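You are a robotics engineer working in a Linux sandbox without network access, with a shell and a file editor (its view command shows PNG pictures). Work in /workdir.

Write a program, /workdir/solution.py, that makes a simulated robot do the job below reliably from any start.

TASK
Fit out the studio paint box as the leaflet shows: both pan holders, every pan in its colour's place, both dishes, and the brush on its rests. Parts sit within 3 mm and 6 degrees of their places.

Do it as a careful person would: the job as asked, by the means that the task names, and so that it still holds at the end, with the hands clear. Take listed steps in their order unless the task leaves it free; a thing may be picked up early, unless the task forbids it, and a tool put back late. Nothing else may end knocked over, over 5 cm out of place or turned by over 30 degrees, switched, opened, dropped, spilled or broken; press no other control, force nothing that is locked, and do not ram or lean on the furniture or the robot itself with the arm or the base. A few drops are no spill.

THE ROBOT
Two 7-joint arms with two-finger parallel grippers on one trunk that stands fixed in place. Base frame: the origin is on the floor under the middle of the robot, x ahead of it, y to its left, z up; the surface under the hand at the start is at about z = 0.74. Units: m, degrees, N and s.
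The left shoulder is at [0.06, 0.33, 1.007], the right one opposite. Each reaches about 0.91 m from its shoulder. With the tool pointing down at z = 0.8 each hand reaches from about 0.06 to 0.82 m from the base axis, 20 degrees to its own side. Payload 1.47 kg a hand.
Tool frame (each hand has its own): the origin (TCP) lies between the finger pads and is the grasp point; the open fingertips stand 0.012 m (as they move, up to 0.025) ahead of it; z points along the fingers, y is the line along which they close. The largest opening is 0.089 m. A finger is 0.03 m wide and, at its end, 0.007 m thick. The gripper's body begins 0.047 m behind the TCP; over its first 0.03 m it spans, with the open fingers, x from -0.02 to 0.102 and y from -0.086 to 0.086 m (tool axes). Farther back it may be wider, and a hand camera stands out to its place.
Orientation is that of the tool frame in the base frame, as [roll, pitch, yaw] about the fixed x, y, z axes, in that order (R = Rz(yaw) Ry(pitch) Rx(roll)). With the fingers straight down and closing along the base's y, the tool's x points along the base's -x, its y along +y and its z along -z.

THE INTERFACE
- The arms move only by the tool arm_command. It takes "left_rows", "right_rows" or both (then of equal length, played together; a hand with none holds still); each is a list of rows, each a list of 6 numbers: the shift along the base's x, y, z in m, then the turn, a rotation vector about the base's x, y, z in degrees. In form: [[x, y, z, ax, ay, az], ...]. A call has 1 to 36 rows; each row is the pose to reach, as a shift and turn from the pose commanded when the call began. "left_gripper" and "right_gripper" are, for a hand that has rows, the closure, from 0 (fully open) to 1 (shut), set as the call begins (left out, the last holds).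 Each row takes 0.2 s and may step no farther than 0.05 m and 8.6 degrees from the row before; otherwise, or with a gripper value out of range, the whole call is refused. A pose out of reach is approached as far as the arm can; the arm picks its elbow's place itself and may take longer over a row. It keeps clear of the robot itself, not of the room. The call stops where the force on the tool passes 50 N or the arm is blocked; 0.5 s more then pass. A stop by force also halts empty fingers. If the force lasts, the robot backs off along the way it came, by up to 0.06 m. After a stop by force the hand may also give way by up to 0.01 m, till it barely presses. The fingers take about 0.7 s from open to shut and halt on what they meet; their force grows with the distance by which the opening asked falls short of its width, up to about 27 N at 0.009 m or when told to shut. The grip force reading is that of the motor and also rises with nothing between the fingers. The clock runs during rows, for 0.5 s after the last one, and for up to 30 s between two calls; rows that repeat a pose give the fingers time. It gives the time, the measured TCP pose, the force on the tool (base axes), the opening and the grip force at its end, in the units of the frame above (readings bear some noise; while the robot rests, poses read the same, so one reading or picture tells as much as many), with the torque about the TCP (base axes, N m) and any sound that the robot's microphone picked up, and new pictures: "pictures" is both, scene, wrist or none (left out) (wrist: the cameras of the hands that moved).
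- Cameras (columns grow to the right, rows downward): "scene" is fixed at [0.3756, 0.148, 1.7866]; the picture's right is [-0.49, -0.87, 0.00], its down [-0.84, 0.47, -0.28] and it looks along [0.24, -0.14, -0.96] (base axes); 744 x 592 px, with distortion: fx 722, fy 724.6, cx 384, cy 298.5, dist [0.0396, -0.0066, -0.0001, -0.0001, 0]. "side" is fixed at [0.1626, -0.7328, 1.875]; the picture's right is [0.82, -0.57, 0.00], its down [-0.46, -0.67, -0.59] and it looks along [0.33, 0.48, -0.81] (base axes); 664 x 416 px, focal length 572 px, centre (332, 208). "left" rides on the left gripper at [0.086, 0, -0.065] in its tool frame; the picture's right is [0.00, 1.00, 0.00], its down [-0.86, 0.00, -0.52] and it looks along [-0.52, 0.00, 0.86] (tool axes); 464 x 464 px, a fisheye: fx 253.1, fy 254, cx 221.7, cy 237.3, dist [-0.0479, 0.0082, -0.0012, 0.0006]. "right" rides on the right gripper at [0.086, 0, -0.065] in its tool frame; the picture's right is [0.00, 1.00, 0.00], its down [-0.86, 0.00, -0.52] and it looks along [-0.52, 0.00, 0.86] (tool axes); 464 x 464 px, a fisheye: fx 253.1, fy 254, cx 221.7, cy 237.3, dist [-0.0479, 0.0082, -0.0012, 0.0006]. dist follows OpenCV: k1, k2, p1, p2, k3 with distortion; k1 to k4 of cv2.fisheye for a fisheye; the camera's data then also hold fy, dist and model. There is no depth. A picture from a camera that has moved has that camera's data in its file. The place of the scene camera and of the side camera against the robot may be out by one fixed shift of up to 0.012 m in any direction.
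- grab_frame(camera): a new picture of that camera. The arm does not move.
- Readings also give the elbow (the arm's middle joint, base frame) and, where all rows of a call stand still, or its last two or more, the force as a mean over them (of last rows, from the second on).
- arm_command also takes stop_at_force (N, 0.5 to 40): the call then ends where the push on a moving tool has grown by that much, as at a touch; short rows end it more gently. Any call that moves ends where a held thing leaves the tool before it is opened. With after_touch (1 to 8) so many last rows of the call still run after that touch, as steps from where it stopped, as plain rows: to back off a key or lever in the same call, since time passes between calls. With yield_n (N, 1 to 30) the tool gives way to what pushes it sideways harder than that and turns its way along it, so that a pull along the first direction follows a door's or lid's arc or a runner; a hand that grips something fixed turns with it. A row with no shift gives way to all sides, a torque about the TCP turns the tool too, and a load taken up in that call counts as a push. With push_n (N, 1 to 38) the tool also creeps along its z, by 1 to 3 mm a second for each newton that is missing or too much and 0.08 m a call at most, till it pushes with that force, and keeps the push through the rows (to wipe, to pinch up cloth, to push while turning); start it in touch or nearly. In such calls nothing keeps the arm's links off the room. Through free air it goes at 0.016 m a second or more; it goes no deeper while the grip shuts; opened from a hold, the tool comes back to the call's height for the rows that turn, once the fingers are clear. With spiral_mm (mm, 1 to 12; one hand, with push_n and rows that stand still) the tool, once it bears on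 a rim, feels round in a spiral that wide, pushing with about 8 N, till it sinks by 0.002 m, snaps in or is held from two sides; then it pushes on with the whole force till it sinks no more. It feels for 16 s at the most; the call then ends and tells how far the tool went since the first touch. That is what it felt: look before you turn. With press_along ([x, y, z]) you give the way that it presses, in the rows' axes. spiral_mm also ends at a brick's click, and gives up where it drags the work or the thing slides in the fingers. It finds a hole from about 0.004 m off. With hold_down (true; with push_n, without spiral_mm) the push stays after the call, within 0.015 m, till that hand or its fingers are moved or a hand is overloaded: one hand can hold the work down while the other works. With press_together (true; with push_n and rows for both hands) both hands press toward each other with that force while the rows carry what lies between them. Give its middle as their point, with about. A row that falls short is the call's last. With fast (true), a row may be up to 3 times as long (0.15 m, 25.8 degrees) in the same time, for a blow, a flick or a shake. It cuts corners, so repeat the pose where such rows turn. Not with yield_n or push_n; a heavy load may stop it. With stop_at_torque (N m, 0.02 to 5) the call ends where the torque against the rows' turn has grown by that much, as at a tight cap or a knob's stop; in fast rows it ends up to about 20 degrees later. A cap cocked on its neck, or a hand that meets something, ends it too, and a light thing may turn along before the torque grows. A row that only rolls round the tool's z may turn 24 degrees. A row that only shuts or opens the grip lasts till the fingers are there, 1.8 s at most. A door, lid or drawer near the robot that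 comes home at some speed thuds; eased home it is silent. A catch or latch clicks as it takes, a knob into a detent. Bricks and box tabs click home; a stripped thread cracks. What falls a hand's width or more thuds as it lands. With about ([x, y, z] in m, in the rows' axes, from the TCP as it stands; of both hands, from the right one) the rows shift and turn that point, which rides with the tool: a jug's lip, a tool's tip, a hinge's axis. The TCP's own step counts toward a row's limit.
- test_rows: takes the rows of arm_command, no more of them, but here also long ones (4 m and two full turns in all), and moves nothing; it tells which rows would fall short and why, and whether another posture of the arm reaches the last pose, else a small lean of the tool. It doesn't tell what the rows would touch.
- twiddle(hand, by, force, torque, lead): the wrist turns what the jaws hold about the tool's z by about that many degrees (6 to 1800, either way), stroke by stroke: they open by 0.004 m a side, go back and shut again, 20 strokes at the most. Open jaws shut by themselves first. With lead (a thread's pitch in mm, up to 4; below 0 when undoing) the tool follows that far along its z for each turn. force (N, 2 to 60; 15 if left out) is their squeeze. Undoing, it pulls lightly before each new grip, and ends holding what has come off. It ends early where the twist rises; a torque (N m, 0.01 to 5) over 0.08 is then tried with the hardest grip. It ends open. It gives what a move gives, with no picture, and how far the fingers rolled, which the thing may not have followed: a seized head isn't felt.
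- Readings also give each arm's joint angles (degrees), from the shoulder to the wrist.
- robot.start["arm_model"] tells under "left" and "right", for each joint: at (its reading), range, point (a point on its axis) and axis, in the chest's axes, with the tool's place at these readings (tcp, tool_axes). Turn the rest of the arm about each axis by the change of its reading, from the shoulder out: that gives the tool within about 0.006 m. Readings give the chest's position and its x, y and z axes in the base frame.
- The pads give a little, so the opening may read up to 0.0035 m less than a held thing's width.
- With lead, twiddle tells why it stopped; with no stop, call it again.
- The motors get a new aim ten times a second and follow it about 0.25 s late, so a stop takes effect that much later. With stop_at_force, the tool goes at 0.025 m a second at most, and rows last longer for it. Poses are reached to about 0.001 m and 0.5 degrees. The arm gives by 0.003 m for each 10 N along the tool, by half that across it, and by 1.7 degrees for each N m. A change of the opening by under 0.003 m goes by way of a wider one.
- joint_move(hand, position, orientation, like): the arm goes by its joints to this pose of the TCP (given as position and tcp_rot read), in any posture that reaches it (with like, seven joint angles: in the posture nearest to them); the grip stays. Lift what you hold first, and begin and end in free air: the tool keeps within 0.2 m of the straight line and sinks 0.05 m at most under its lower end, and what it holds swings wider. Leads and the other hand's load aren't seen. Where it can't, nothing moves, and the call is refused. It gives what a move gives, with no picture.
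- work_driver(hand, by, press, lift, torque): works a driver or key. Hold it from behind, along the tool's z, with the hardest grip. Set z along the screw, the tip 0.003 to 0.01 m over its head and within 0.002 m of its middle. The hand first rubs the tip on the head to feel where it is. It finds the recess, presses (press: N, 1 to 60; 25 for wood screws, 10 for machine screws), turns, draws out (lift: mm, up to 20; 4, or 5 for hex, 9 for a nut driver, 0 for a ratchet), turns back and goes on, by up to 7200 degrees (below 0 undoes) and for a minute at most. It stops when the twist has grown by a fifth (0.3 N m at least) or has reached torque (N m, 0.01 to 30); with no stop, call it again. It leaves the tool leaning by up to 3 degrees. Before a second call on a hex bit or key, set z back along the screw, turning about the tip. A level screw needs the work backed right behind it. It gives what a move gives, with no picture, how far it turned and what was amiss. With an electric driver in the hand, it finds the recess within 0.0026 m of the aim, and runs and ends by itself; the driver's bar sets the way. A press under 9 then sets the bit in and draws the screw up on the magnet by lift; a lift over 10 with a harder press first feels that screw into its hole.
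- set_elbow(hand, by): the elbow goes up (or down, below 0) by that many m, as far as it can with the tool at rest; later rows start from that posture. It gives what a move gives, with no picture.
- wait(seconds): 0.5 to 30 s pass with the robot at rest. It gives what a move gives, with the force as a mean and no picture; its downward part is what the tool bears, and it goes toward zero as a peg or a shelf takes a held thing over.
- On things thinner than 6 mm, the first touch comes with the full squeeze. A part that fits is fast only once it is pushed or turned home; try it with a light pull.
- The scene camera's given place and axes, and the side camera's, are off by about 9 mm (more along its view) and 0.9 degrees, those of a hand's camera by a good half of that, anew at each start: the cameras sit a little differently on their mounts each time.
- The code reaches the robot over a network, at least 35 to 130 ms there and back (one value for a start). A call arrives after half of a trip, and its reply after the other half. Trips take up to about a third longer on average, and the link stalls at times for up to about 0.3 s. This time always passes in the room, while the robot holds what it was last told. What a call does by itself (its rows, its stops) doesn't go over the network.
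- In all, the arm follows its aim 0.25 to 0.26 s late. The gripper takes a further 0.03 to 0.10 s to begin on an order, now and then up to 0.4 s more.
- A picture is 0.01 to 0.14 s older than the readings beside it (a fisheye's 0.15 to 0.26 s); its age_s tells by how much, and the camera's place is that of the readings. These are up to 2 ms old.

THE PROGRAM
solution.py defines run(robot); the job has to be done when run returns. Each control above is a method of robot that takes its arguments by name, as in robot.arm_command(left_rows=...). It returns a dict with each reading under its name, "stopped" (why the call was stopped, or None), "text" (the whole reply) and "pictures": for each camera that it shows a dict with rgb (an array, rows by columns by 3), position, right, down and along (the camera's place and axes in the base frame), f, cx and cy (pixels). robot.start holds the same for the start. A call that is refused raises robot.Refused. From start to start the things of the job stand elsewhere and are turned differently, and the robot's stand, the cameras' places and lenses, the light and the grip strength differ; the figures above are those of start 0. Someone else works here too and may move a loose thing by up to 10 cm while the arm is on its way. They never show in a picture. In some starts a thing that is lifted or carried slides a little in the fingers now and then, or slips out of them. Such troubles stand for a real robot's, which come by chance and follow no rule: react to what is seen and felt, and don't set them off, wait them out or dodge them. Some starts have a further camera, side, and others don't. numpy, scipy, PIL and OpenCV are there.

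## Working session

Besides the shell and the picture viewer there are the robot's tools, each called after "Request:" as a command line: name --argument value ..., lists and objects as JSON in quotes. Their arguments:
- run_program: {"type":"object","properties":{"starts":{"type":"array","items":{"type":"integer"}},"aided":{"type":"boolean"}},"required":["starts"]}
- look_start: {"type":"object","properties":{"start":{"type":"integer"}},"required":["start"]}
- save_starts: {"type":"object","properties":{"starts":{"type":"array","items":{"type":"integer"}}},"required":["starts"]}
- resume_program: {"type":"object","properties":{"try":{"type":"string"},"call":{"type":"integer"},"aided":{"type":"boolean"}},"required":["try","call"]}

Start 0 reads:
time_s: 0.0
left_position: [0.3751, 0.1128, 1.0753]
left_tcp_rot: [180.0, 0.0, -180.0]
left_ft_force: [0.8, 0.2, 0.7]
left_moment: [-0.03, 0.03, 0.0]
left_gripper_width: 0.0891
left_finger_force: 0.0
left_joint angles: [60.6, -20.3, -21.4, 117.8, -7.4, 81.2, -138.4]
left_elbow: [0.0493, 0.3881, 1.2988]
right_position: [0.4187, -0.1971, 1.0321]
right_tcp_rot: [-180.0, 0.0, -180.0]
right_ft_force: [-0.3, -0.7, -0.4]
right_moment: [0.02, 0.0, -0.04]
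right_gripper_width: 0.0888
right_finger_force: 0.0
right_joint angles: [80.3, -30.9, -48.2, 124.0, -23.0, 78.6, -138.8]
right_elbow: [0.0781, -0.454, 1.2767]
chest position: [-0.0, 0.0, 1.007]
chest axes: [[1.0, 0.0004, 0.0], [-0.0004, 1.0, 0.0], [0.0, 0.0, 1.0]]
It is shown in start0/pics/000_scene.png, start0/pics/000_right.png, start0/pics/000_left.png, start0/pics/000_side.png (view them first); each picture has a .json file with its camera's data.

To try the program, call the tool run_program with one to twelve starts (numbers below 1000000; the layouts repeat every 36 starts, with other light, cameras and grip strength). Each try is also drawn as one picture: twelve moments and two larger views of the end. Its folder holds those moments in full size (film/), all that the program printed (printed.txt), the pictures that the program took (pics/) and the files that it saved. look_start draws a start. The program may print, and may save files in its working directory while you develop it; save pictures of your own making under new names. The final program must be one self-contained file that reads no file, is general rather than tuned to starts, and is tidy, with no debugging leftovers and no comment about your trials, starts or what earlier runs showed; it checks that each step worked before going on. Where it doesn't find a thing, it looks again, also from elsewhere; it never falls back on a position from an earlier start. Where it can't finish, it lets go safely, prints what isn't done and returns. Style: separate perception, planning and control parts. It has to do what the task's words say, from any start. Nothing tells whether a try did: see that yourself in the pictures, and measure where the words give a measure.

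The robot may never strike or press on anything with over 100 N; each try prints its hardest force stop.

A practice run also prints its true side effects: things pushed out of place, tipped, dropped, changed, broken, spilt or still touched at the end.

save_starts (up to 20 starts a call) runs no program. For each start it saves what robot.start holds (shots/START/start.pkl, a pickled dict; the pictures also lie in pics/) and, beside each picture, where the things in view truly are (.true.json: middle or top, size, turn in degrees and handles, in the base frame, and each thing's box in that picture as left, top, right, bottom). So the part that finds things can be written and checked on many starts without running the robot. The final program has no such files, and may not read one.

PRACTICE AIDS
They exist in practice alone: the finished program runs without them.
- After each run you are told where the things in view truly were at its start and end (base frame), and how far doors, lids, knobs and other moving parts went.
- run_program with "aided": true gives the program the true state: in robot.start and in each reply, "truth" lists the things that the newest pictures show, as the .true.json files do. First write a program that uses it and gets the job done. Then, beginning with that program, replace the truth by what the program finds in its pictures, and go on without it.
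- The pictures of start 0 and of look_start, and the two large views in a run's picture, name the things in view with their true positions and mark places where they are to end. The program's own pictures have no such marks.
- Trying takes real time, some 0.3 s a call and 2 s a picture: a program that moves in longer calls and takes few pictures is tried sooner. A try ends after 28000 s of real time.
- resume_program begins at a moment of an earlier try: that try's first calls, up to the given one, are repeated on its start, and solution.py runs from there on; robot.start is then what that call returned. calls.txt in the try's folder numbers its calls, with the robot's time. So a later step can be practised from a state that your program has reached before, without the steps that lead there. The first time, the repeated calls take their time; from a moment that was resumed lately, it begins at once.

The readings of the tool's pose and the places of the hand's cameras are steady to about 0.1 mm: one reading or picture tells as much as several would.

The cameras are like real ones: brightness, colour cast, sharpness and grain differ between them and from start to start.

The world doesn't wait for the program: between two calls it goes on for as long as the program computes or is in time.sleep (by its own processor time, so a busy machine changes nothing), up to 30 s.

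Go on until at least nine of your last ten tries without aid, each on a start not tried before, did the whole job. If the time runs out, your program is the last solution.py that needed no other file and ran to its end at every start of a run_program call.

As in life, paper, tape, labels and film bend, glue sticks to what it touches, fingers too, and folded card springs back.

```bash
cd /workdir; ls -laR . | head -50; nproc; free -g; python3 -V; pip list 2>/dev/null | head -80
```

```text
.:
total 16
drwxr-xr-x  4 agent agent 4096 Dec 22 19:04 .
drwxr-xr-x 22 root  root  4096 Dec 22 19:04 ..
drwxr-xr-x  2 agent agent 4096 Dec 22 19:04 pics
drwxr-xr-x  3 agent agent 4096 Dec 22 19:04 start0

./pics:
total 8
drwxr-xr-x 2 agent agent 4096 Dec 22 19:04 .
drwxr-xr-x 4 agent agent 4096 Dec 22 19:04 ..

./start0:
total 12
drwxr-xr-x 3 agent agent 4096 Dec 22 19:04 .
drwxr-xr-x 4 agent agent 4096 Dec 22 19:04 ..
drwxr-xr-x 2 agent agent 4096 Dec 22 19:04 pics

./start0/pics:
total 1512
drwxr-xr-x 2 agent agent   4096 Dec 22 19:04 .
drwxr-xr-x 3 agent agent   4096 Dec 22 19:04 ..
-rw-r--r-- 1 agent agent    271 Jan  1  1970 000_left.json
-rw-r--r-- 1 agent agent 276506 Jan  1  1970 000_left.png
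-rw-r--r-- 1 agent agent    273 Jan  1  1970 000_right.json
-rw-r--r-- 1 agent agent 268327 Jan  1  1970 000_right.png
-rw-r--r-- 1 agent agent    276 Jan  1  1970 000_scene.json
-rw-r--r-- 1 agent agent 555016 Jan  1  1970 000_scene.png
-rw-r--r-- 1 agent agent    198 Jan  1  1970 000_side.json
-rw-r--r-- 1 agent agent 417410 Jan  1  1970 000_side.png
2
               total        used        free      shared  buff/cache   available
Mem:               3           0           3           0           0           3
Swap:              0           0           0
Python 3.13.15
```

View /workdir/start0/pics/000_scene.png

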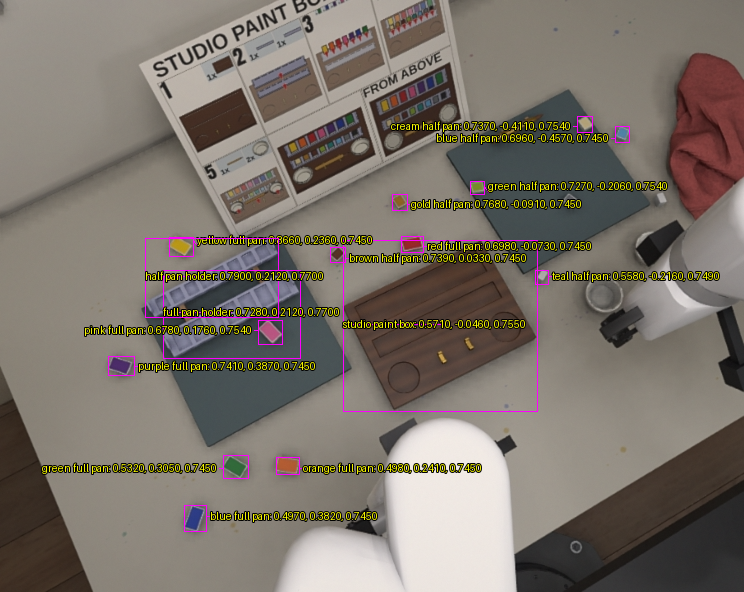

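View /workdir/start0/pics/000_right.png

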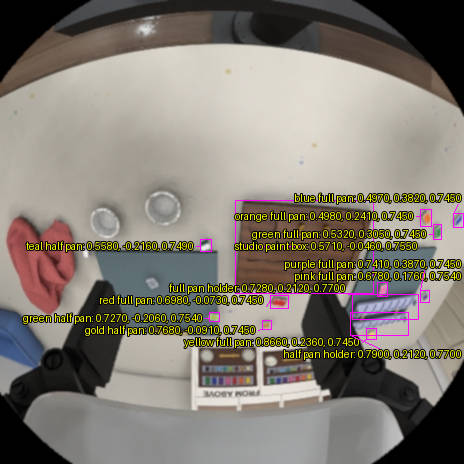

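View /workdir/start0/pics/000_left.png

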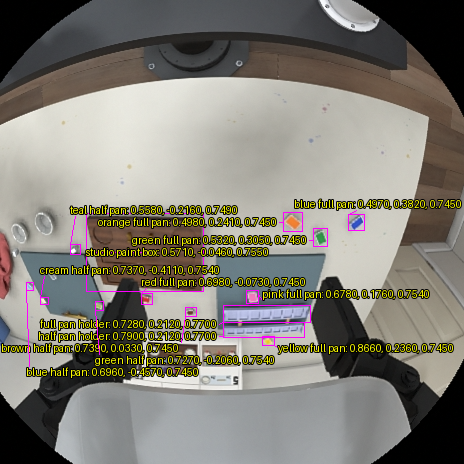

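View /workdir/start0/pics/000_side.png

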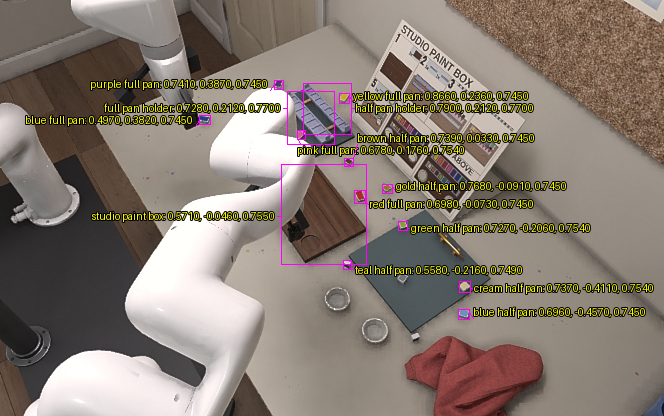

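Request:
save_starts --starts '[0,1,2,3,4,5,6,7,8,9,10,11,12,13,14,15,16,17,18,19]'

```text
shots/0: start.pkl, pics/000_scene.true.json, pics/000_right.true.json, pics/000_left.true.json, pics/000_side.true.json
shots/1: start.pkl, pics/000_scene.true.json, pics/000_right.true.json, pics/000_left.true.json, pics/000_side.true.json
shots/2: start.pkl, pics/000_scene.true.json, pics/000_right.true.json, pics/000_left.true.json, pics/000_side.true.json
shots/3: start.pkl, pics/000_scene.true.json, pics/000_right.true.json, pics/000_left.true.json, pics/000_side.true.json
shots/4: start.pkl, pics/000_scene.true.json, pics/000_right.true.json, pics/000_left.true.json, pics/000_side.true.json
shots/5: start.pkl, pics/000_scene.true.json, pics/000_right.true.json, pics/000_left.true.json, pics/000_side.true.json
shots/6: start.pkl, pics/000_scene.true.json, pics/000_right.true.json, pics/000_left.true.json, pics/000_side.true.json
shots/7: start.pkl, pics/000_scene.true.json, pics/000_right.true.json, pics/000_left.true.json, pics/000_side.true.json
shots/8: start.pkl, pics/000_scene.true.json, pics/000_right.true.json, pics/000_left.true.json, pics/000_side.true.json
shots/9: start.pkl, pics/000_scene.true.json, pics/000_right.true.json, pics/000_left.true.json, pics/000_side.true.json
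shots/10: start.pkl, pics/000_scene.true.json, pics/000_right.true.json, pics/000_left.true.json, pics/000_side.true.json
shots/11: start.pkl, pics/000_scene.true.json, pics/000_right.true.json, pics/000_left.true.json, pics/000_side.true.json
shots/12: start.pkl, pics/000_scene.true.json, pics/000_right.true.json, pics/000_left.true.json, pics/000_side.true.json
shots/13: start.pkl, pics/000_scene.true.json, pics/000_right.true.json, pics/000_left.true.json, pics/000_side.true.json
shots/14: start.pkl, pics/000_scene.true.json, pics/000_right.true.json, pics/000_left.true.json, pics/000_side.true.json
shots/15: start.pkl, pics/000_scene.true.json, pics/000_right.true.json, pics/000_left.true.json, pics/000_side.true.json
shots/16: start.pkl, pics/000_scene.true.json, pics/000_right.true.json, pics/000_left.true.json, pics/000_side.true.json
shots/17: start.pkl, pics/000_scene.true.json, pics/000_right.true.json, pics/000_left.true.json, pics/000_side.true.json
shots/18: start.pkl, pics/000_scene.true.json, pics/000_right.true.json, pics/000_left.true.json, pics/000_side.true.json
shots/19: start.pkl, pics/000_scene.true.json, pics/000_right.true.json, pics/000_left.true.json, pics/000_side.true.json
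```

```bash
cd /workdir; cat start0/pics/*.json; python3 -c "
import numpy, scipy, cv2, PIL; print(numpy.__version__, scipy.__version__, cv2.__version__, PIL.__version__)
import pkgutil; print(sorted(m.name for m in pkgutil.iter_modules() if 'site-packages' in str(m.module_finder)))"; df -h /workdir; which gcc cc g++
```

```text
{"position": [0.2888, 0.1122, 1.1404], "right": [-0.0017, 1.0, 0.0008], "down": [0.8558, 0.001, 0.5174], "along": [0.5174, 0.0015, -0.8558], "f": 253.1, "cx": 221.7, "cy": 237.3, "fy": 254.0, "dist": [-0.0479, 0.0082, -0.0012, 0.0006], "model": "fisheye", "age_s": 0.193}{"position": [0.3327, -0.1972, 1.0973], "right": [-0.0014, 1.0, 0.0009], "down": [0.8556, 0.0007, 0.5176], "along": [0.5176, 0.0015, -0.8556], "f": 253.1, "cx": 221.7, "cy": 237.3, "fy": 254.0, "dist": [-0.0479, 0.0082, -0.0012, 0.0006], "model": "fisheye", "age_s": 0.206}{"position": [0.3756, 0.148, 1.7866], "right": [-0.4889, -0.8724, 0.0], "down": [-0.8374, 0.4693, -0.2801], "along": [0.2444, -0.1369, -0.96], "f": 722.0, "cx": 384.0, "cy": 298.5, "fy": 724.6, "dist": [0.0396, -0.0066, -0.0001, -0.0001, 0], "model": "radial", "age_s": 0.026}{"position": [0.1626, -0.7328, 1.875], "right": [0.8242, -0.5663, 0.0], "down": [-0.4584, -0.6672, -0.5871], "along": [0.3325, 0.4839, -0.8095], "f": 571.5, "cx": 332.0, "cy": 208.0, "age_s": 0.026}2.3.5 1.16.1 4.12.0 12.3.0
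['OpenGL', 'PIL', 'absl', 'etils', 'fsspec', 'glfw', 'importlib_resources', 'mujoco', 'numpy', 'scipy', 'typing_extensions', 'zipp']
Filesystem      Size  Used Avail Use% Mounted on
/dev/vda        252G  1.4G   80G   2% /which: no gcc in (/usr/local/sbin:/usr/local/bin:/usr/sbin:/usr/bin:/sbin:/bin)
which: no cc in (/usr/local/sbin:/usr/local/bin:/usr/sbin:/usr/bin:/sbin:/bin)
which: no g++ in (/usr/local/sbin:/usr/local/bin:/usr/sbin:/usr/bin:/sbin:/bin)
```

Request:
save_starts --starts '[20,21,22,23,24,25,26,27,28,29,30,31,32,33,34,35]'

```text
shots/20: start.pkl, pics/000_scene.true.json, pics/000_right.true.json, pics/000_left.true.json, pics/000_side.true.json
shots/21: start.pkl, pics/000_scene.true.json, pics/000_right.true.json, pics/000_left.true.json, pics/000_side.true.json
shots/22: start.pkl, pics/000_scene.true.json, pics/000_right.true.json, pics/000_left.true.json, pics/000_side.true.json
shots/23: start.pkl, pics/000_scene.true.json, pics/000_right.true.json, pics/000_left.true.json, pics/000_side.true.json
shots/24: start.pkl, pics/000_scene.true.json, pics/000_right.true.json, pics/000_left.true.json, pics/000_side.true.json
shots/25: start.pkl, pics/000_scene.true.json, pics/000_right.true.json, pics/000_left.true.json, pics/000_side.true.json
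shots/26: start.pkl, pics/000_scene.true.json, pics/000_right.true.json, pics/000_left.true.json, pics/000_side.true.json
shots/27: start.pkl, pics/000_scene.true.json, pics/000_right.true.json, pics/000_left.true.json, pics/000_side.true.json
shots/28: start.pkl, pics/000_scene.true.json, pics/000_right.true.json, pics/000_left.true.json, pics/000_side.true.json
shots/29: start.pkl, pics/000_scene.true.json, pics/000_right.true.json, pics/000_left.true.json, pics/000_side.true.json
shots/30: start.pkl, pics/000_scene.true.json, pics/000_right.true.json, pics/000_left.true.json, pics/000_side.true.json
shots/31: start.pkl, pics/000_scene.true.json, pics/000_right.true.json, pics/000_left.true.json, pics/000_side.true.json
shots/32: start.pkl, pics/000_scene.true.json, pics/000_right.true.json, pics/000_left.true.json, pics/000_side.true.json
shots/33: start.pkl, pics/000_scene.true.json, pics/000_right.true.json, pics/000_left.true.json, pics/000_side.true.json
shots/34: start.pkl, pics/000_scene.true.json, pics/000_right.true.json, pics/000_left.true.json, pics/000_side.true.json
shots/35: start.pkl, pics/000_scene.true.json, pics/000_right.true.json, pics/000_left.true.json, pics/000_side.true.json
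```

```bash
cd /workdir; ls shots/0 shots/0/pics; cat shots/0/pics/000_scene.true.json; echo; python3 -c "
import pickle
s=pickle.load(open('shots/0/start.pkl','rb'))
for k,v in s.items():
    if k=='pictures':
        for c,p in v.items():
            print(c,{a:(b if a!='rgb' else b.shape) for a,b in p.items()})
    else: print(k,':',v)
"
```

```text
shots/0:
pics
start.pkl

shots/0/pics:
000_left.json
000_left.png
000_left.true.json
000_right.json
000_right.png
000_right.true.json
000_scene.json
000_scene.png
000_scene.true.json
000_side.json
000_side.png
000_side.true.json
{"time_s": 0.0, "things": [{"name": "studio paint box", "centre": [0.571, -0.046, 0.755], "size": [0.232, 0.168, 0.03], "yaw": -93.0, "tilt": 0, "foot_top_z": [0.74, 0.77], "box": [343, 240, 537, 411]}, {"name": "full pan holder", "centre": [0.728, 0.212, 0.77], "size": [0.2, 0.038, 0.022], "yaw": -90.0, "tilt": 0, "foot_top_z": [0.759, 0.781], "box": [163, 270, 300, 358]}, {"name": "yellow full pan", "centre": [0.866, 0.236, 0.745], "size": [0.019, 0.03, 0.01], "yaw": -59.0, "tilt": 0, "foot_top_z": [0.74, 0.75], "box": [169, 237, 193, 256]}, {"name": "orange full pan", "centre": [0.498, 0.241, 0.745], "size": [0.019, 0.03, 0.01], "yaw": -38.0, "tilt": 0, "foot_top_z": [0.74, 0.75], "box": [276, 457, 299, 474]}, {"name": "red full pan", "centre": [0.698, -0.073, 0.745], "size": [0.019, 0.03, 0.01], "yaw": -17.0, "tilt": 0, "foot_top_z": [0.74, 0.75], "box": [401, 236, 423, 252]}, {"name": "pink full pan", "centre": [0.678, 0.176, 0.754], "size": [0.019, 0.03, 0.01], "yaw": 105.0, "tilt": 0, "foot_top_z": [0.749, 0.759], "box": [258, 320, 282, 344]}, {"name": "purple full pan", "centre": [0.741, 0.387, 0.745], "size": [0.019, 0.03, 0.01], "yaw": -47.0, "tilt": 0, "foot_top_z": [0.74, 0.75], "box":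 [108, 356, 134, 375]}, {"name": "blue full pan", "centre": [0.497, 0.382, 0.745], "size": [0.019, 0.03, 0.01], "yaw": -136.0, "tilt": 0, "foot_top_z": [0.74, 0.75], "box": [184, 505, 206, 531]}, {"name": "green full pan", "centre": [0.532, 0.305, 0.745], "size": [0.019, 0.03, 0.01], "yaw": -59.0, "tilt": 0, "foot_top_z": [0.74, 0.75], "box": [223, 455, 248, 478]}, {"name": "half pan holder", "centre": [0.79, 0.212, 0.77], "size": [0.2, 0.027, 0.022], "yaw": -90.0, "tilt": 0, "foot_top_z": [0.759, 0.781], "box": [145, 238, 278, 317]}, {"name": "cream half pan", "centre": [0.737, -0.411, 0.754], "size": [0.016, 0.019, 0.01], "yaw": 92.0, "tilt": 0, "foot_top_z": [0.749, 0.759], "box": [577, 116, 592, 132]}, {"name": "gold half pan", "centre": [0.768, -0.091, 0.745], "size": [0.016, 0.019, 0.01], "yaw": -87.0, "tilt": 0, "foot_top_z": [0.74, 0.75], "box": [392, 194, 407, 210]}, {"name": "brown half pan", "centre": [0.739, 0.033, 0.745], "size": [0.016, 0.019, 0.01], "yaw": 18.0, "tilt": 0, "foot_top_z": [0.74, 0.75], "box": [330, 247, 345, 262]}, {"name": "green half pan", "centre": [0.727, -0.206, 0.754], "size": [0.016, 0.019, 0.01], "yaw": -19.0, "tilt": 0, "foot_top_z": [0.749, 0.759], "box": [470, 181, 484, 194]}, {"name": "teal half pan", "centre": [0.558, -0.216, 0.749], "size": [0.016, 0.019, 0.01], "yaw": 118.0, "tilt": 90, "foot_top_z": [0.74, 0.759], "box": [535, 270, 548, 284]}, {"name": "blue half pan", "centre": [0.696, -0.457, 0.745], "size": [0.016, 0.019, 0.01], "yaw": -144.0, "tilt": 0, "foot_top_z": [0.74, 0.75], "box": [615, 126, 629, 142]}]}
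stopped : None
text : time_s: 0.0
left_position: [0.3751, 0.1128, 1.0753]
left_tcp_rot: [180.0, 0.0, -180.0]
left_ft_force: [0.8, 0.2, 0.7]
left_moment: [-0.03, 0.03, 0.0]
left_gripper_width: 0.0891
left_finger_force: 0.0
left_joint angles: [60.6, -20.3, -21.4, 117.8, -7.4, 81.2, -138.4]
left_elbow: [0.0493, 0.3881, 1.2988]
right_position: [0.4187, -0.1971, 1.0321]
right_tcp_rot: [-180.0, 0.0, -180.0]
right_ft_force: [-0.3, -0.7, -0.4]
right_moment: [0.02, 0.0, -0.04]
right_gripper_width: 0.0888
right_finger_force: 0.0
right_joint angles: [80.3, -30.9, -48.2, 124.0, -23.0, 78.6, -138.8]
right_elbow: [0.0781, -0.454, 1.2767]
chest position: [-0.0, 0.0, 1.007]
chest axes: [[1.0, 0.0004, 0.0], [-0.0004, 1.0, 0.0], [0.0, 0.0, 1.0]]
time_s : 0.0
left_position : [0.3751, 0.1128, 1.0753]
left_tcp_rot : [180.0, 0.0, -180.0]
left_ft_force : [0.8, 0.2, 0.7]
left_moment : [-0.03, 0.03, 0.0]
left_gripper_width : 0.0891
left_finger_force : 0.0
left_joint angles : [60.6, -20.3, -21.4, 117.8, -7.4, 81.2, -138.4]
left_elbow : [0.0493, 0.3881, 1.2988]
right_position : [0.4187, -0.1971, 1.0321]
right_tcp_rot : [-180.0, 0.0, -180.0]
right_ft_force : [-0.3, -0.7, -0.4]
right_moment : [0.02, 0.0, -0.04]
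right_gripper_width : 0.0888
right_finger_force : 0.0
right_joint angles : [80.3, -30.9, -48.2, 124.0, -23.0, 78.6, -138.8]
right_elbow : [0.0781, -0.454, 1.2767]
chest position : [-0.0, 0.0, 1.007]
chest axes : [[1.0, 0.0004, 0.0], [-0.0004, 1.0, 0.0], [0.0, 0.0, 1.0]]
scene {'position': array([0.3756, 0.148 , 1.7866]), 'right': array([-0.4889, -0.8724,  0.    ]), 'down': array([-0.8374,  0.4693, -0.2801]), 'along': array([ 0.2444, -0.1369, -0.96  ]), 'f': 722.0, 'cx': 384.0, 'cy': 298.5, 'fy': 724.6, 'dist': array([ 0.0396, -0.0066, -0.0001, -0.0001,  0.    ]), 'model': 'radial', 'age_s': 0.026, 'rgb': (592, 744, 3)}
right {'position': array([ 0.3327, -0.1972,  1.0973]), 'right': array([-1.4e-03,  1.0e+00,  9.0e-04]), 'down': array([8.556e-01, 7.000e-04, 5.176e-01]), 'along': array([ 0.5176,  0.0015, -0.8556]), 'f': 253.1, 'cx': 221.7, 'cy': 237.3, 'fy': 254.0, 'dist': array([-0.0479,  0.0082, -0.0012,  0.0006]), 'model': 'fisheye', 'age_s': 0.206, 'rgb': (464, 464, 3)}
left {'position': array([0.2888, 0.1122, 1.1404]), 'right': array([-1.7e-03,  1.0e+00,  8.0e-04]), 'down': array([0.8558, 0.001 , 0.5174]), 'along': array([ 0.5174,  0.0015, -0.8558]), 'f': 253.1, 'cx': 221.7, 'cy': 237.3, 'fy': 254.0, 'dist': array([-0.0479,  0.0082, -0.0012,  0.0006]), 'model': 'fisheye', 'age_s': 0.193, 'rgb': (464, 464, 3)}
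side {'position': array([ 0.1626, -0.7328,  1.875 ]), 'right': array([ 0.8242, -0.5663,  0.    ]), 'down': array([-0.4584, -0.6672, -0.5871]), 'along': array([ 0.3325,  0.4839, -0.8095]), 'f': 571.5, 'cx': 332.0, 'cy': 208.0, 'age_s': 0.026, 'rgb': (416, 664, 3)}
arm_model : {'left': {'at': [60.63, -20.26, -21.44, 117.85, -7.36, 81.18, -138.43], 'range': [[-175.0, 175.0], [-116.0, 118.0], [-175.0, 175.0], [-3.0, 181.0], [-175.0, 175.0], [-95.0, 178.0], [-175.0, 175.0]], 'point': [[0.06, 0.33, 0.0], [0.06, 0.33, 0.0], [0.0103, 0.4184, 0.2749], [0.0495, 0.3879, 0.2918], [0.3182, 0.163, 0.3152], [0.3182, 0.163, 0.3152], [0.3751, 0.1126, 0.2183]], 'axis': [[0.0, 0.0, -1.0], [0.8715, 0.4904, 0.0], [0.1698, -0.3017, -0.9382], [0.6431, 0.7553, -0.1265], [-0.7396, 0.6554, 0.1533], [0.6632, 0.7484, 0.0], [-0.0001, 0.0, 1.0]], 'slides': [False, False, False, False, False, False, False], 'tcp': [0.3751, 0.1126, 0.0685], 'tool_axes': [[-1.0, -0.0004, -0.0001], [-0.0004, 1.0, 0.0], [0.0001, 0.0, -1.0]]}, 'right': {'at': [80.33, -30.86, -48.25, 124.02, -22.98, 78.62, -138.79], 'range': [[-175.0, 175.0], [-116.0, 118.0], [-175.0, 175.0], [-3.0, 181.0], [-175.0, 175.0], [-95.0, 178.0], [-175.0, 175.0]], 'point': [[0.06, -0.33, 0.0], [0.06, -0.33, 0.0], [0.0348, -0.4782, 0.2515], [0.0784, -0.4551, 0.2695], [0.3615, -0.2473, 0.2719], [0.3615, -0.2473, 0.2719], [0.4186, -0.1972, 0.1749]], 'axis': [[0.0, 0.0, 1.0], [-0.9858, 0.168, 0.0], [-0.0862, -0.5056, 0.8584], [-0.5489, 0.7432, 0.3826], [0.7373, 0.6461, -0.1972], [-0.6591, 0.7521, -0.0002], [0.0002, -0.0001, -1.0]], 'slides': [False, False, False, False, False, False, False], 'tcp': [0.4187, -0.1973, 0.0251], 'tool_axes': [[-1.0, -0.0004, -0.0002], [-0.0004, 1.0, -0.0001], [0.0002, -0.0001, -1.0]]}}
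```

```bash
cd /workdir; mkdir -p v; python3 -c "
import pickle,cv2
s=pickle.load(open('shots/0/start.pkl','rb'))
im=s['pictures']['scene']['rgb'][:,:,::-1]
cv2.imwrite('v/a.png',cv2.resize(im,None,fx=2,fy=2,interpolation=cv2.INTER_CUBIC))
cv2.imwrite('v/b.png',cv2.resize(im[0:240,130:480],None,fx=4,fy=4,interpolation=cv2.INTER_CUBIC))
"
python3 - <<'E'
import json,glob
for s in range(36):
    d={}
    for f in glob.glob(f'/workdir/shots/{s}/pics/*.true.json'):
        for t in json.load(open(f))['things']: d[t['name']]=t
    if s<3:
        for n,t in d.items(): print(s,n,{k:v for k,v in t.items() if k not in('name','box')})
    print(s,len(d),sorted(d))
E
```

```text
0 studio paint box {'centre': [0.571, -0.046, 0.755], 'size': [0.232, 0.168, 0.03], 'yaw': -93.0, 'tilt': 0, 'foot_top_z': [0.74, 0.77]}
0 full pan holder {'centre': [0.728, 0.212, 0.77], 'size': [0.2, 0.038, 0.022], 'yaw': -90.0, 'tilt': 0, 'foot_top_z': [0.759, 0.781]}
0 yellow full pan {'centre': [0.866, 0.236, 0.745], 'size': [0.019, 0.03, 0.01], 'yaw': -59.0, 'tilt': 0, 'foot_top_z': [0.74, 0.75]}
0 orange full pan {'centre': [0.498, 0.241, 0.745], 'size': [0.019, 0.03, 0.01], 'yaw': -38.0, 'tilt': 0, 'foot_top_z': [0.74, 0.75]}
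0 red full pan {'centre': [0.698, -0.073, 0.745], 'size': [0.019, 0.03, 0.01], 'yaw': -17.0, 'tilt': 0, 'foot_top_z': [0.74, 0.75]}
0 pink full pan {'centre': [0.678, 0.176, 0.754], 'size': [0.019, 0.03, 0.01], 'yaw': 105.0, 'tilt': 0, 'foot_top_z': [0.749, 0.759]}
0 purple full pan {'centre': [0.741, 0.387, 0.745], 'size': [0.019, 0.03, 0.01], 'yaw': -47.0, 'tilt': 0, 'foot_top_z': [0.74, 0.75]}
0 blue full pan {'centre': [0.497, 0.382, 0.745], 'size': [0.019, 0.03, 0.01], 'yaw': -136.0, 'tilt': 0, 'foot_top_z': [0.74, 0.75]}
0 green full pan {'centre': [0.532, 0.305, 0.745], 'size': [0.019, 0.03, 0.01], 'yaw': -59.0, 'tilt': 0, 'foot_top_z': [0.74, 0.75]}
0 half pan holder {'centre': [0.79, 0.212, 0.77], 'size': [0.2, 0.027, 0.022], 'yaw': -90.0, 'tilt': 0, 'foot_top_z': [0.759, 0.781]}
0 cream half pan {'centre': [0.737, -0.411, 0.754], 'size': [0.016, 0.019, 0.01], 'yaw': 92.0, 'tilt': 0, 'foot_top_z': [0.749, 0.759]}
0 gold half pan {'centre': [0.768, -0.091, 0.745], 'size': [0.016, 0.019, 0.01], 'yaw': -87.0, 'tilt': 0, 'foot_top_z': [0.74, 0.75]}
0 brown half pan {'centre': [0.739, 0.033, 0.745], 'size': [0.016, 0.019, 0.01], 'yaw': 18.0, 'tilt': 0, 'foot_top_z': [0.74, 0.75]}
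0 green half pan {'centre': [0.727, -0.206, 0.754], 'size': [0.016, 0.019, 0.01], 'yaw': -19.0, 'tilt': 0, 'foot_top_z': [0.749, 0.759]}
0 teal half pan {'centre': [0.558, -0.216, 0.749], 'size': [0.016, 0.019, 0.01], 'yaw': 118.0, 'tilt': 90, 'foot_top_z': [0.74, 0.759]}
0 blue half pan {'centre': [0.696, -0.457, 0.745], 'size': [0.016, 0.019, 0.01], 'yaw': -144.0, 'tilt': 0, 'foot_top_z': [0.74, 0.75]}
0 16 ['blue full pan', 'blue half pan', 'brown half pan', 'cream half pan', 'full pan holder', 'gold half pan', 'green full pan', 'green half pan', 'half pan holder', 'orange full pan', 'pink full pan', 'purple full pan', 'red full pan', 'studio paint box', 'teal half pan', 'yellow full pan']
1 studio paint box {'centre': [0.462, 0.038, 0.755], 'size': [0.232, 0.168, 0.03], 'yaw': 177.0, 'tilt': 0, 'foot_top_z': [0.74, 0.77]}
1 full pan holder {'centre': [0.678, 0.312, 0.77], 'size': [0.2, 0.038, 0.022], 'yaw': -90.0, 'tilt': 0, 'foot_top_z': [0.759, 0.781]}
1 yellow full pan {'centre': [0.751, 0.086, 0.745], 'size': [0.019, 0.03, 0.01], 'yaw': -17.0, 'tilt': 0, 'foot_top_z': [0.74, 0.75]}
1 orange full pan {'centre': [0.612, 0.467, 0.745], 'size': [0.019, 0.03, 0.01], 'yaw': 121.0, 'tilt': 0, 'foot_top_z': [0.74, 0.75]}
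1 red full pan {'centre': [0.388, 0.179, 0.745], 'size': [0.019, 0.03, 0.01], 'yaw': -118.0, 'tilt': 0, 'foot_top_z': [0.74, 0.75]}
1 pink full pan {'centre': [0.672, 0.172, 0.745], 'size': [0.019, 0.03, 0.01], 'yaw': 33.0, 'tilt': 0, 'foot_top_z': [0.74, 0.75]}
1 purple full pan {'centre': [0.745, 0.166, 0.745], 'size': [0.019, 0.03, 0.01], 'yaw': 70.0, 'tilt': 0, 'foot_top_z': [0.74, 0.75]}
1 blue full pan {'centre': [0.452, 0.478, 0.745], 'size': [0.019, 0.03, 0.01], 'yaw': -152.0, 'tilt': 0, 'foot_top_z': [0.74, 0.75]}
1 green full pan {'centre': [0.675, 0.06, 0.745], 'size': [0.019, 0.03, 0.01], 'yaw': -69.0, 'tilt': 0, 'foot_top_z': [0.74, 0.75]}
1 half pan holder {'centre': [0.74, 0.312, 0.77], 'size': [0.2, 0.027, 0.022], 'yaw': -90.0, 'tilt': 0, 'foot_top_z': [0.759, 0.781]}
1 cream half pan {'centre': [0.53, -0.229, 0.754], 'size': [0.016, 0.019, 0.01], 'yaw': -57.0, 'tilt': 0, 'foot_top_z': [0.749, 0.759]}
1 gold half pan {'centre': [0.676, -0.145, 0.754], 'size': [0.016, 0.019, 0.01], 'yaw': 91.0, 'tilt': 0, 'foot_top_z': [0.749, 0.759]}
1 brown half pan {'centre': [0.639, -0.32, 0.754], 'size': [0.016, 0.019, 0.01], 'yaw': 155.0, 'tilt': 0, 'foot_top_z': [0.749, 0.759]}
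1 green half pan {'centre': [0.479, -0.14, 0.745], 'size': [0.016, 0.019, 0.01], 'yaw': 11.0, 'tilt': 0, 'foot_top_z': [0.74, 0.75]}
1 teal half pan {'centre': [0.687, -0.256, 0.754], 'size': [0.016, 0.019, 0.01], 'yaw': 142.0, 'tilt': 0, 'foot_top_z': [0.749, 0.759]}
1 blue half pan {'centre': [0.709, -0.315, 0.754], 'size': [0.016, 0.019, 0.01], 'yaw': -44.0, 'tilt': 0, 'foot_top_z': [0.749, 0.759]}
1 16 ['blue full pan', 'blue half pan', 'brown half pan', 'cream half pan', 'full pan holder', 'gold half pan', 'green full pan', 'green half pan', 'half pan holder', 'orange full pan', 'pink full pan', 'purple full pan', 'red full pan', 'studio paint box', 'teal half pan', 'yellow full pan']
2 studio paint box {'centre': [0.522, -0.073, 0.755], 'size': [0.232, 0.168, 0.03], 'yaw': -174.0, 'tilt': 0, 'foot_top_z': [0.74, 0.77]}
2 full pan holder {'centre': [0.678, 0.162, 0.77], 'size': [0.2, 0.038, 0.022], 'yaw': -90.0, 'tilt': 0, 'foot_top_z': [0.759, 0.781]}
2 yellow full pan {'centre': [0.726, -0.078, 0.745], 'size': [0.019, 0.03, 0.01], 'yaw': 170.0, 'tilt': 0, 'foot_top_z': [0.74, 0.75]}
2 orange full pan {'centre': [0.603, 0.112, 0.754], 'size': [0.019, 0.03, 0.01], 'yaw': -95.0, 'tilt': 0, 'foot_top_z': [0.749, 0.759]}
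2 red full pan {'centre': [0.533, 0.373, 0.745], 'size': [0.019, 0.03, 0.01], 'yaw': -35.0, 'tilt': 0, 'foot_top_z': [0.74, 0.75]}
2 pink full pan {'centre': [0.589, 0.347, 0.745], 'size': [0.019, 0.03, 0.01], 'yaw': 42.0, 'tilt': 0, 'foot_top_z': [0.74, 0.75]}
2 purple full pan {'centre': [0.531, 0.243, 0.754], 'size': [0.019, 0.03, 0.01], 'yaw': 162.0, 'tilt': 0, 'foot_top_z': [0.749, 0.759]}
2 blue full pan {'centre': [0.8, 0.201, 0.745], 'size': [0.019, 0.03, 0.01], 'yaw': -174.0, 'tilt': 0, 'foot_top_z': [0.74, 0.75]}
2 green full pan {'centre': [0.383, 0.108, 0.745], 'size': [0.019, 0.03, 0.01], 'yaw': -27.0, 'tilt': 0, 'foot_top_z': [0.74, 0.75]}
2 half pan holder {'centre': [0.74, 0.162, 0.77], 'size': [0.2, 0.027, 0.022], 'yaw': -90.0, 'tilt': 0, 'foot_top_z': [0.759, 0.781]}
2 cream half pan {'centre': [0.557, -0.36, 0.754], 'size': [0.016, 0.019, 0.01], 'yaw': -90.0, 'tilt': 0, 'foot_top_z': [0.749, 0.759]}
2 gold half pan {'centre': [0.708, -0.222, 0.745], 'size': [0.016, 0.019, 0.01], 'yaw': -44.0, 'tilt': 0, 'foot_top_z': [0.74, 0.75]}
2 brown half pan {'centre': [0.408, -0.233, 0.745], 'size': [0.016, 0.019, 0.01], 'yaw': 104.0, 'tilt': 0, 'foot_top_z': [0.74, 0.75]}
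2 green half pan {'centre': [0.701, -0.13, 0.745], 'size': [0.016, 0.019, 0.01], 'yaw': 153.0, 'tilt': 0, 'foot_top_z': [0.74, 0.75]}
2 teal half pan {'centre': [0.527, -0.195, 0.745], 'size': [0.016, 0.019, 0.01], 'yaw': 147.0, 'tilt': 0, 'foot_top_z': [0.74, 0.75]}
2 blue half pan {'centre': [0.642, -0.231, 0.745], 'size': [0.016, 0.019, 0.01], 'yaw': -79.0, 'tilt': 0, 'foot_top_z': [0.74, 0.75]}
2 16 ['blue full pan', 'blue half pan', 'brown half pan', 'cream half pan', 'full pan holder', 'gold half pan', 'green full pan', 'green half pan', 'half pan holder', 'orange full pan', 'pink full pan', 'purple full pan', 'red full pan', 'studio paint box', 'teal half pan', 'yellow full pan']
3 16 ['blue full pan', 'blue half pan', 'brown half pan', 'cream half pan', 'full pan holder', 'gold half pan', 'green full pan', 'green half pan', 'half pan holder', 'orange full pan', 'pink full pan', 'purple full pan', 'red full pan', 'studio paint box', 'teal half pan', 'yellow full pan']
4 16 ['blue full pan', 'blue half pan', 'brown half pan', 'cream half pan', 'full pan holder', 'gold half pan', 'green full pan', 'green half pan', 'half pan holder', 'orange full pan', 'pink full pan', 'purple full pan', 'red full pan', 'studio paint box', 'teal half pan', 'yellow full pan']
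5 16 ['blue full pan', 'blue half pan', 'brown half pan', 'cream half pan', 'full pan holder', 'gold half pan', 'green full pan', 'green half pan', 'half pan holder', 'orange full pan', 'pink full pan', 'purple full pan', 'red full pan', 'studio paint box', 'teal half pan', 'yellow full pan']
6 16 ['blue full pan', 'blue half pan', 'brown half pan', 'cream half pan', 'full pan holder', 'gold half pan', 'green full pan', 'green half pan', 'half pan holder', 'orange full pan', 'pink full pan', 'purple full pan', 'red full pan', 'studio paint box', 'teal half pan', 'yellow full pan']
7 16 ['blue full pan', 'blue half pan', 'brown half pan', 'cream half pan', 'full pan holder', 'gold half pan', 'green full pan', 'green half pan', 'half pan holder', 'orange full pan', 'pink full pan', 'purple full pan', 'red full pan', 'studio paint box', 'teal half pan', 'yellow full pan']
8 16 ['blue full pan', 'blue half pan', 'brown half pan', 'cream half pan', 'full pan holder', 'gold half pan', 'green full pan', 'green half pan', 'half pan holder', 'orange full pan', 'pink full pan', 'purple full pan', 'red full pan', 'studio paint box', 'teal half pan', 'yellow full pan']
9 16 ['blue full pan', 'blue half pan', 'brown half pan', 'cream half pan', 'full pan holder', 'gold half pan', 'green full pan', 'green half pan', 'grey half pan', 'half pan holder', 'pink full pan', 'purple full pan', 'red full pan', 'studio paint box', 'teal half pan', 'yellow full pan']
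10 16 ['blue full pan', 'blue half pan', 'brown half pan', 'cream half pan', 'full pan holder', 'gold half pan', 'green full pan', 'green half pan', 'half pan holder', 'orange full pan', 'pink full pan', 'purple full pan', 'red full pan', 'studio paint box', 'teal half pan', 'yellow full pan']
11 16 ['blue full pan', 'blue half pan', 'brown half pan', 'cream half pan', 'full pan holder', 'gold half pan', 'green full pan', 'green half pan', 'half pan holder', 'orange full pan', 'pink full pan', 'purple full pan', 'red full pan', 'studio paint box', 'teal half pan', 'yellow full pan']
12 16 ['blue full pan', 'blue half pan', 'brown half pan', 'cream half pan', 'full pan holder', 'gold half pan', 'green full pan', 'green half pan', 'half pan holder', 'orange full pan', 'pink full pan', 'purple full pan', 'red full pan', 'studio paint box', 'teal half pan', 'yellow full pan']
13 16 ['blue full pan', 'blue half pan', 'brown half pan', 'cream half pan', 'full pan holder', 'gold half pan', 'green full pan', 'green half pan', 'half pan holder', 'orange full pan', 'pink full pan', 'purple full pan', 'red full pan', 'studio paint box', 'teal half pan', 'yellow full pan']
14 16 ['blue full pan', 'blue half pan', 'brown half pan', 'cream half pan', 'full pan holder', 'gold half pan', 'green full pan', 'green half pan', 'half pan holder', 'orange full pan', 'pink full pan', 'purple full pan', 'red full pan', 'studio paint box', 'teal half pan', 'yellow full pan']
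15 16 ['blue full pan', 'blue half pan', 'brown half pan', 'cream half pan', 'full pan holder', 'gold half pan', 'green full pan', 'green half pan', 'half pan holder', 'orange full pan', 'pink full pan', 'purple full pan', 'red full pan', 'studio paint box', 'teal half pan', 'yellow full pan']
16 16 ['blue full pan', 'blue half pan', 'brown half pan', 'cream half pan', 'full pan holder', 'gold half pan', 'green full pan', 'green half pan', 'half pan holder', 'orange full pan', 'pink full pan', 'purple full pan', 'red full pan', 'studio paint box', 'teal half pan', 'yellow full pan']
17 16 ['blue full pan', 'blue half pan', 'brown half pan', 'cream half pan', 'full pan holder', 'gold half pan', 'green full pan', 'green half pan', 'half pan holder', 'orange full pan', 'pink full pan', 'purple full pan', 'red full pan', 'studio paint box', 'teal half pan', 'yellow full pan']
18 16 ['blue full pan', 'blue half pan', 'brown half pan', 'cream half pan', 'full pan holder', 'gold half pan', 'green full pan', 'green half pan', 'half pan holder', 'orange full pan', 'pink full pan', 'purple full pan', 'red full pan', 'studio paint box', 'teal half pan', 'yellow full pan']
19 16 ['blue full pan', 'blue half pan', 'brown half pan', 'cream half pan', 'full pan holder', 'gold half pan', 'green full pan', 'green half pan', 'half pan holder', 'orange full pan', 'pink full pan', 'purple full pan', 'red full pan', 'studio paint box', 'teal half pan', 'yellow full pan']
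20 16 ['blue full pan', 'blue half pan', 'brown half pan', 'cream half pan', 'full pan holder', 'gold half pan', 'green full pan', 'green half pan', 'half pan holder', 'orange full pan', 'pink full pan', 'purple full pan', 'red full pan', 'studio paint box', 'teal half pan', 'yellow full pan']
21 16 ['blue full pan', 'blue half pan', 'brown half pan', 'cream half pan', 'full pan holder', 'gold half pan', 'green full pan', 'green half pan', 'half pan holder', 'orange full pan', 'pink full pan', 'purple full pan', 'red full pan', 'studio paint box', 'teal half pan', 'yellow full pan']
22 16 ['blue full pan', 'blue half pan', 'brown half pan', 'cream half pan', 'full pan holder', 'gold half pan', 'green full pan', 'green half pan', 'half pan holder', 'orange full pan', 'pink full pan', 'purple full pan', 'red full pan', 'studio paint box', 'teal half pan', 'yellow full pan']
23 16 ['blue full pan', 'blue half pan', 'brown half pan', 'cream half pan', 'full pan holder', 'gold half pan', 'green full pan', 'green half pan', 'half pan holder', 'orange full pan', 'pink full pan', 'purple full pan', 'red full pan', 'studio paint box', 'teal half pan', 'yellow full pan']
24 16 ['blue full pan', 'blue half pan', 'brown half pan', 'cream half pan', 'full pan holder', 'gold half pan', 'green full pan', 'green half pan', 'half pan holder', 'orange full pan', 'pink full pan', 'purple full pan', 'red full pan', 'studio paint box', 'teal half pan', 'yellow full pan']
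25 16 ['blue full pan', 'blue half pan', 'brown half pan', 'cream half pan', 'full pan holder', 'gold half pan', 'green full pan', 'green half pan', 'half pan holder', 'orange full pan', 'pink full pan', 'purple full pan', 'red full pan', 'studio paint box', 'teal half pan', 'yellow full pan']
26 16 ['blue full pan', 'blue half pan', 'brown half pan', 'cream half pan', 'full pan holder', 'gold half pan', 'green full pan', 'green half pan', 'half pan holder', 'orange full pan', 'pink full pan', 'purple full pan', 'red full pan', 'studio paint box', 'teal half pan', 'yellow full pan']
27 16 ['blue full pan', 'blue half pan', 'brown half pan', 'cream half pan', 'full pan holder', 'gold half pan', 'green full pan', 'green half pan', 'half pan holder', 'orange full pan', 'pink full pan', 'purple full pan', 'red full pan', 'studio paint box', 'teal half pan', 'yellow full pan']
28 16 ['blue full pan', 'blue half pan', 'brown half pan', 'cream half pan', 'full pan holder', 'gold half pan', 'green full pan', 'green half pan', 'half pan holder', 'orange full pan', 'pink full pan', 'purple full pan', 'red full pan', 'studio paint box', 'teal half pan', 'yellow full pan']
29 16 ['blue full pan', 'blue half pan', 'brown half pan', 'cream half pan', 'full pan holder', 'gold half pan', 'green full pan', 'green half pan', 'half pan holder', 'orange full pan', 'pink full pan', 'purple full pan', 'red full pan', 'studio paint box', 'teal half pan', 'yellow full pan']
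30 16 ['blue full pan', 'blue half pan', 'brown half pan', 'cream half pan', 'full pan holder', 'gold half pan', 'green full pan', 'green half pan', 'half pan holder', 'orange full pan', 'pink full pan', 'purple full pan', 'red full pan', 'studio paint box', 'teal half pan', 'yellow full pan']
31 16 ['blue full pan', 'blue half pan', 'brown half pan', 'cream half pan', 'full pan holder', 'gold half pan', 'green full pan', 'green half pan', 'half pan holder', 'orange full pan', 'pink full pan', 'purple full pan', 'red full pan', 'studio paint box', 'teal half pan', 'yellow full pan']
32 16 ['blue full pan', 'blue half pan', 'brown half pan', 'cream half pan', 'full pan holder', 'gold half pan', 'green full pan', 'green half pan', 'half pan holder', 'orange full pan', 'pink full pan', 'purple full pan', 'red full pan', 'studio paint box', 'teal half pan', 'yellow full pan']
33 16 ['blue full pan', 'blue half pan', 'brown half pan', 'cream half pan', 'full pan holder', 'gold half pan', 'green full pan', 'green half pan', 'half pan holder', 'orange full pan', 'pink full pan', 'purple full pan', 'red full pan', 'studio paint box', 'teal half pan', 'yellow full pan']
34 16 ['blue full pan', 'blue half pan', 'brown half pan', 'cream half pan', 'full pan holder', 'gold half pan', 'green full pan', 'green half pan', 'half pan holder', 'orange full pan', 'pink full pan', 'purple full pan', 'red full pan', 'studio paint box', 'teal half pan', 'yellow full pan']
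35 16 ['blue full pan', 'blue half pan', 'brown half pan', 'cream half pan', 'full pan holder', 'gold half pan', 'green full pan', 'green half pan', 'half pan holder', 'orange full pan', 'pink full pan', 'purple full pan', 'red full pan', 'studio paint box', 'teal half pan', 'yellow full pan']
```

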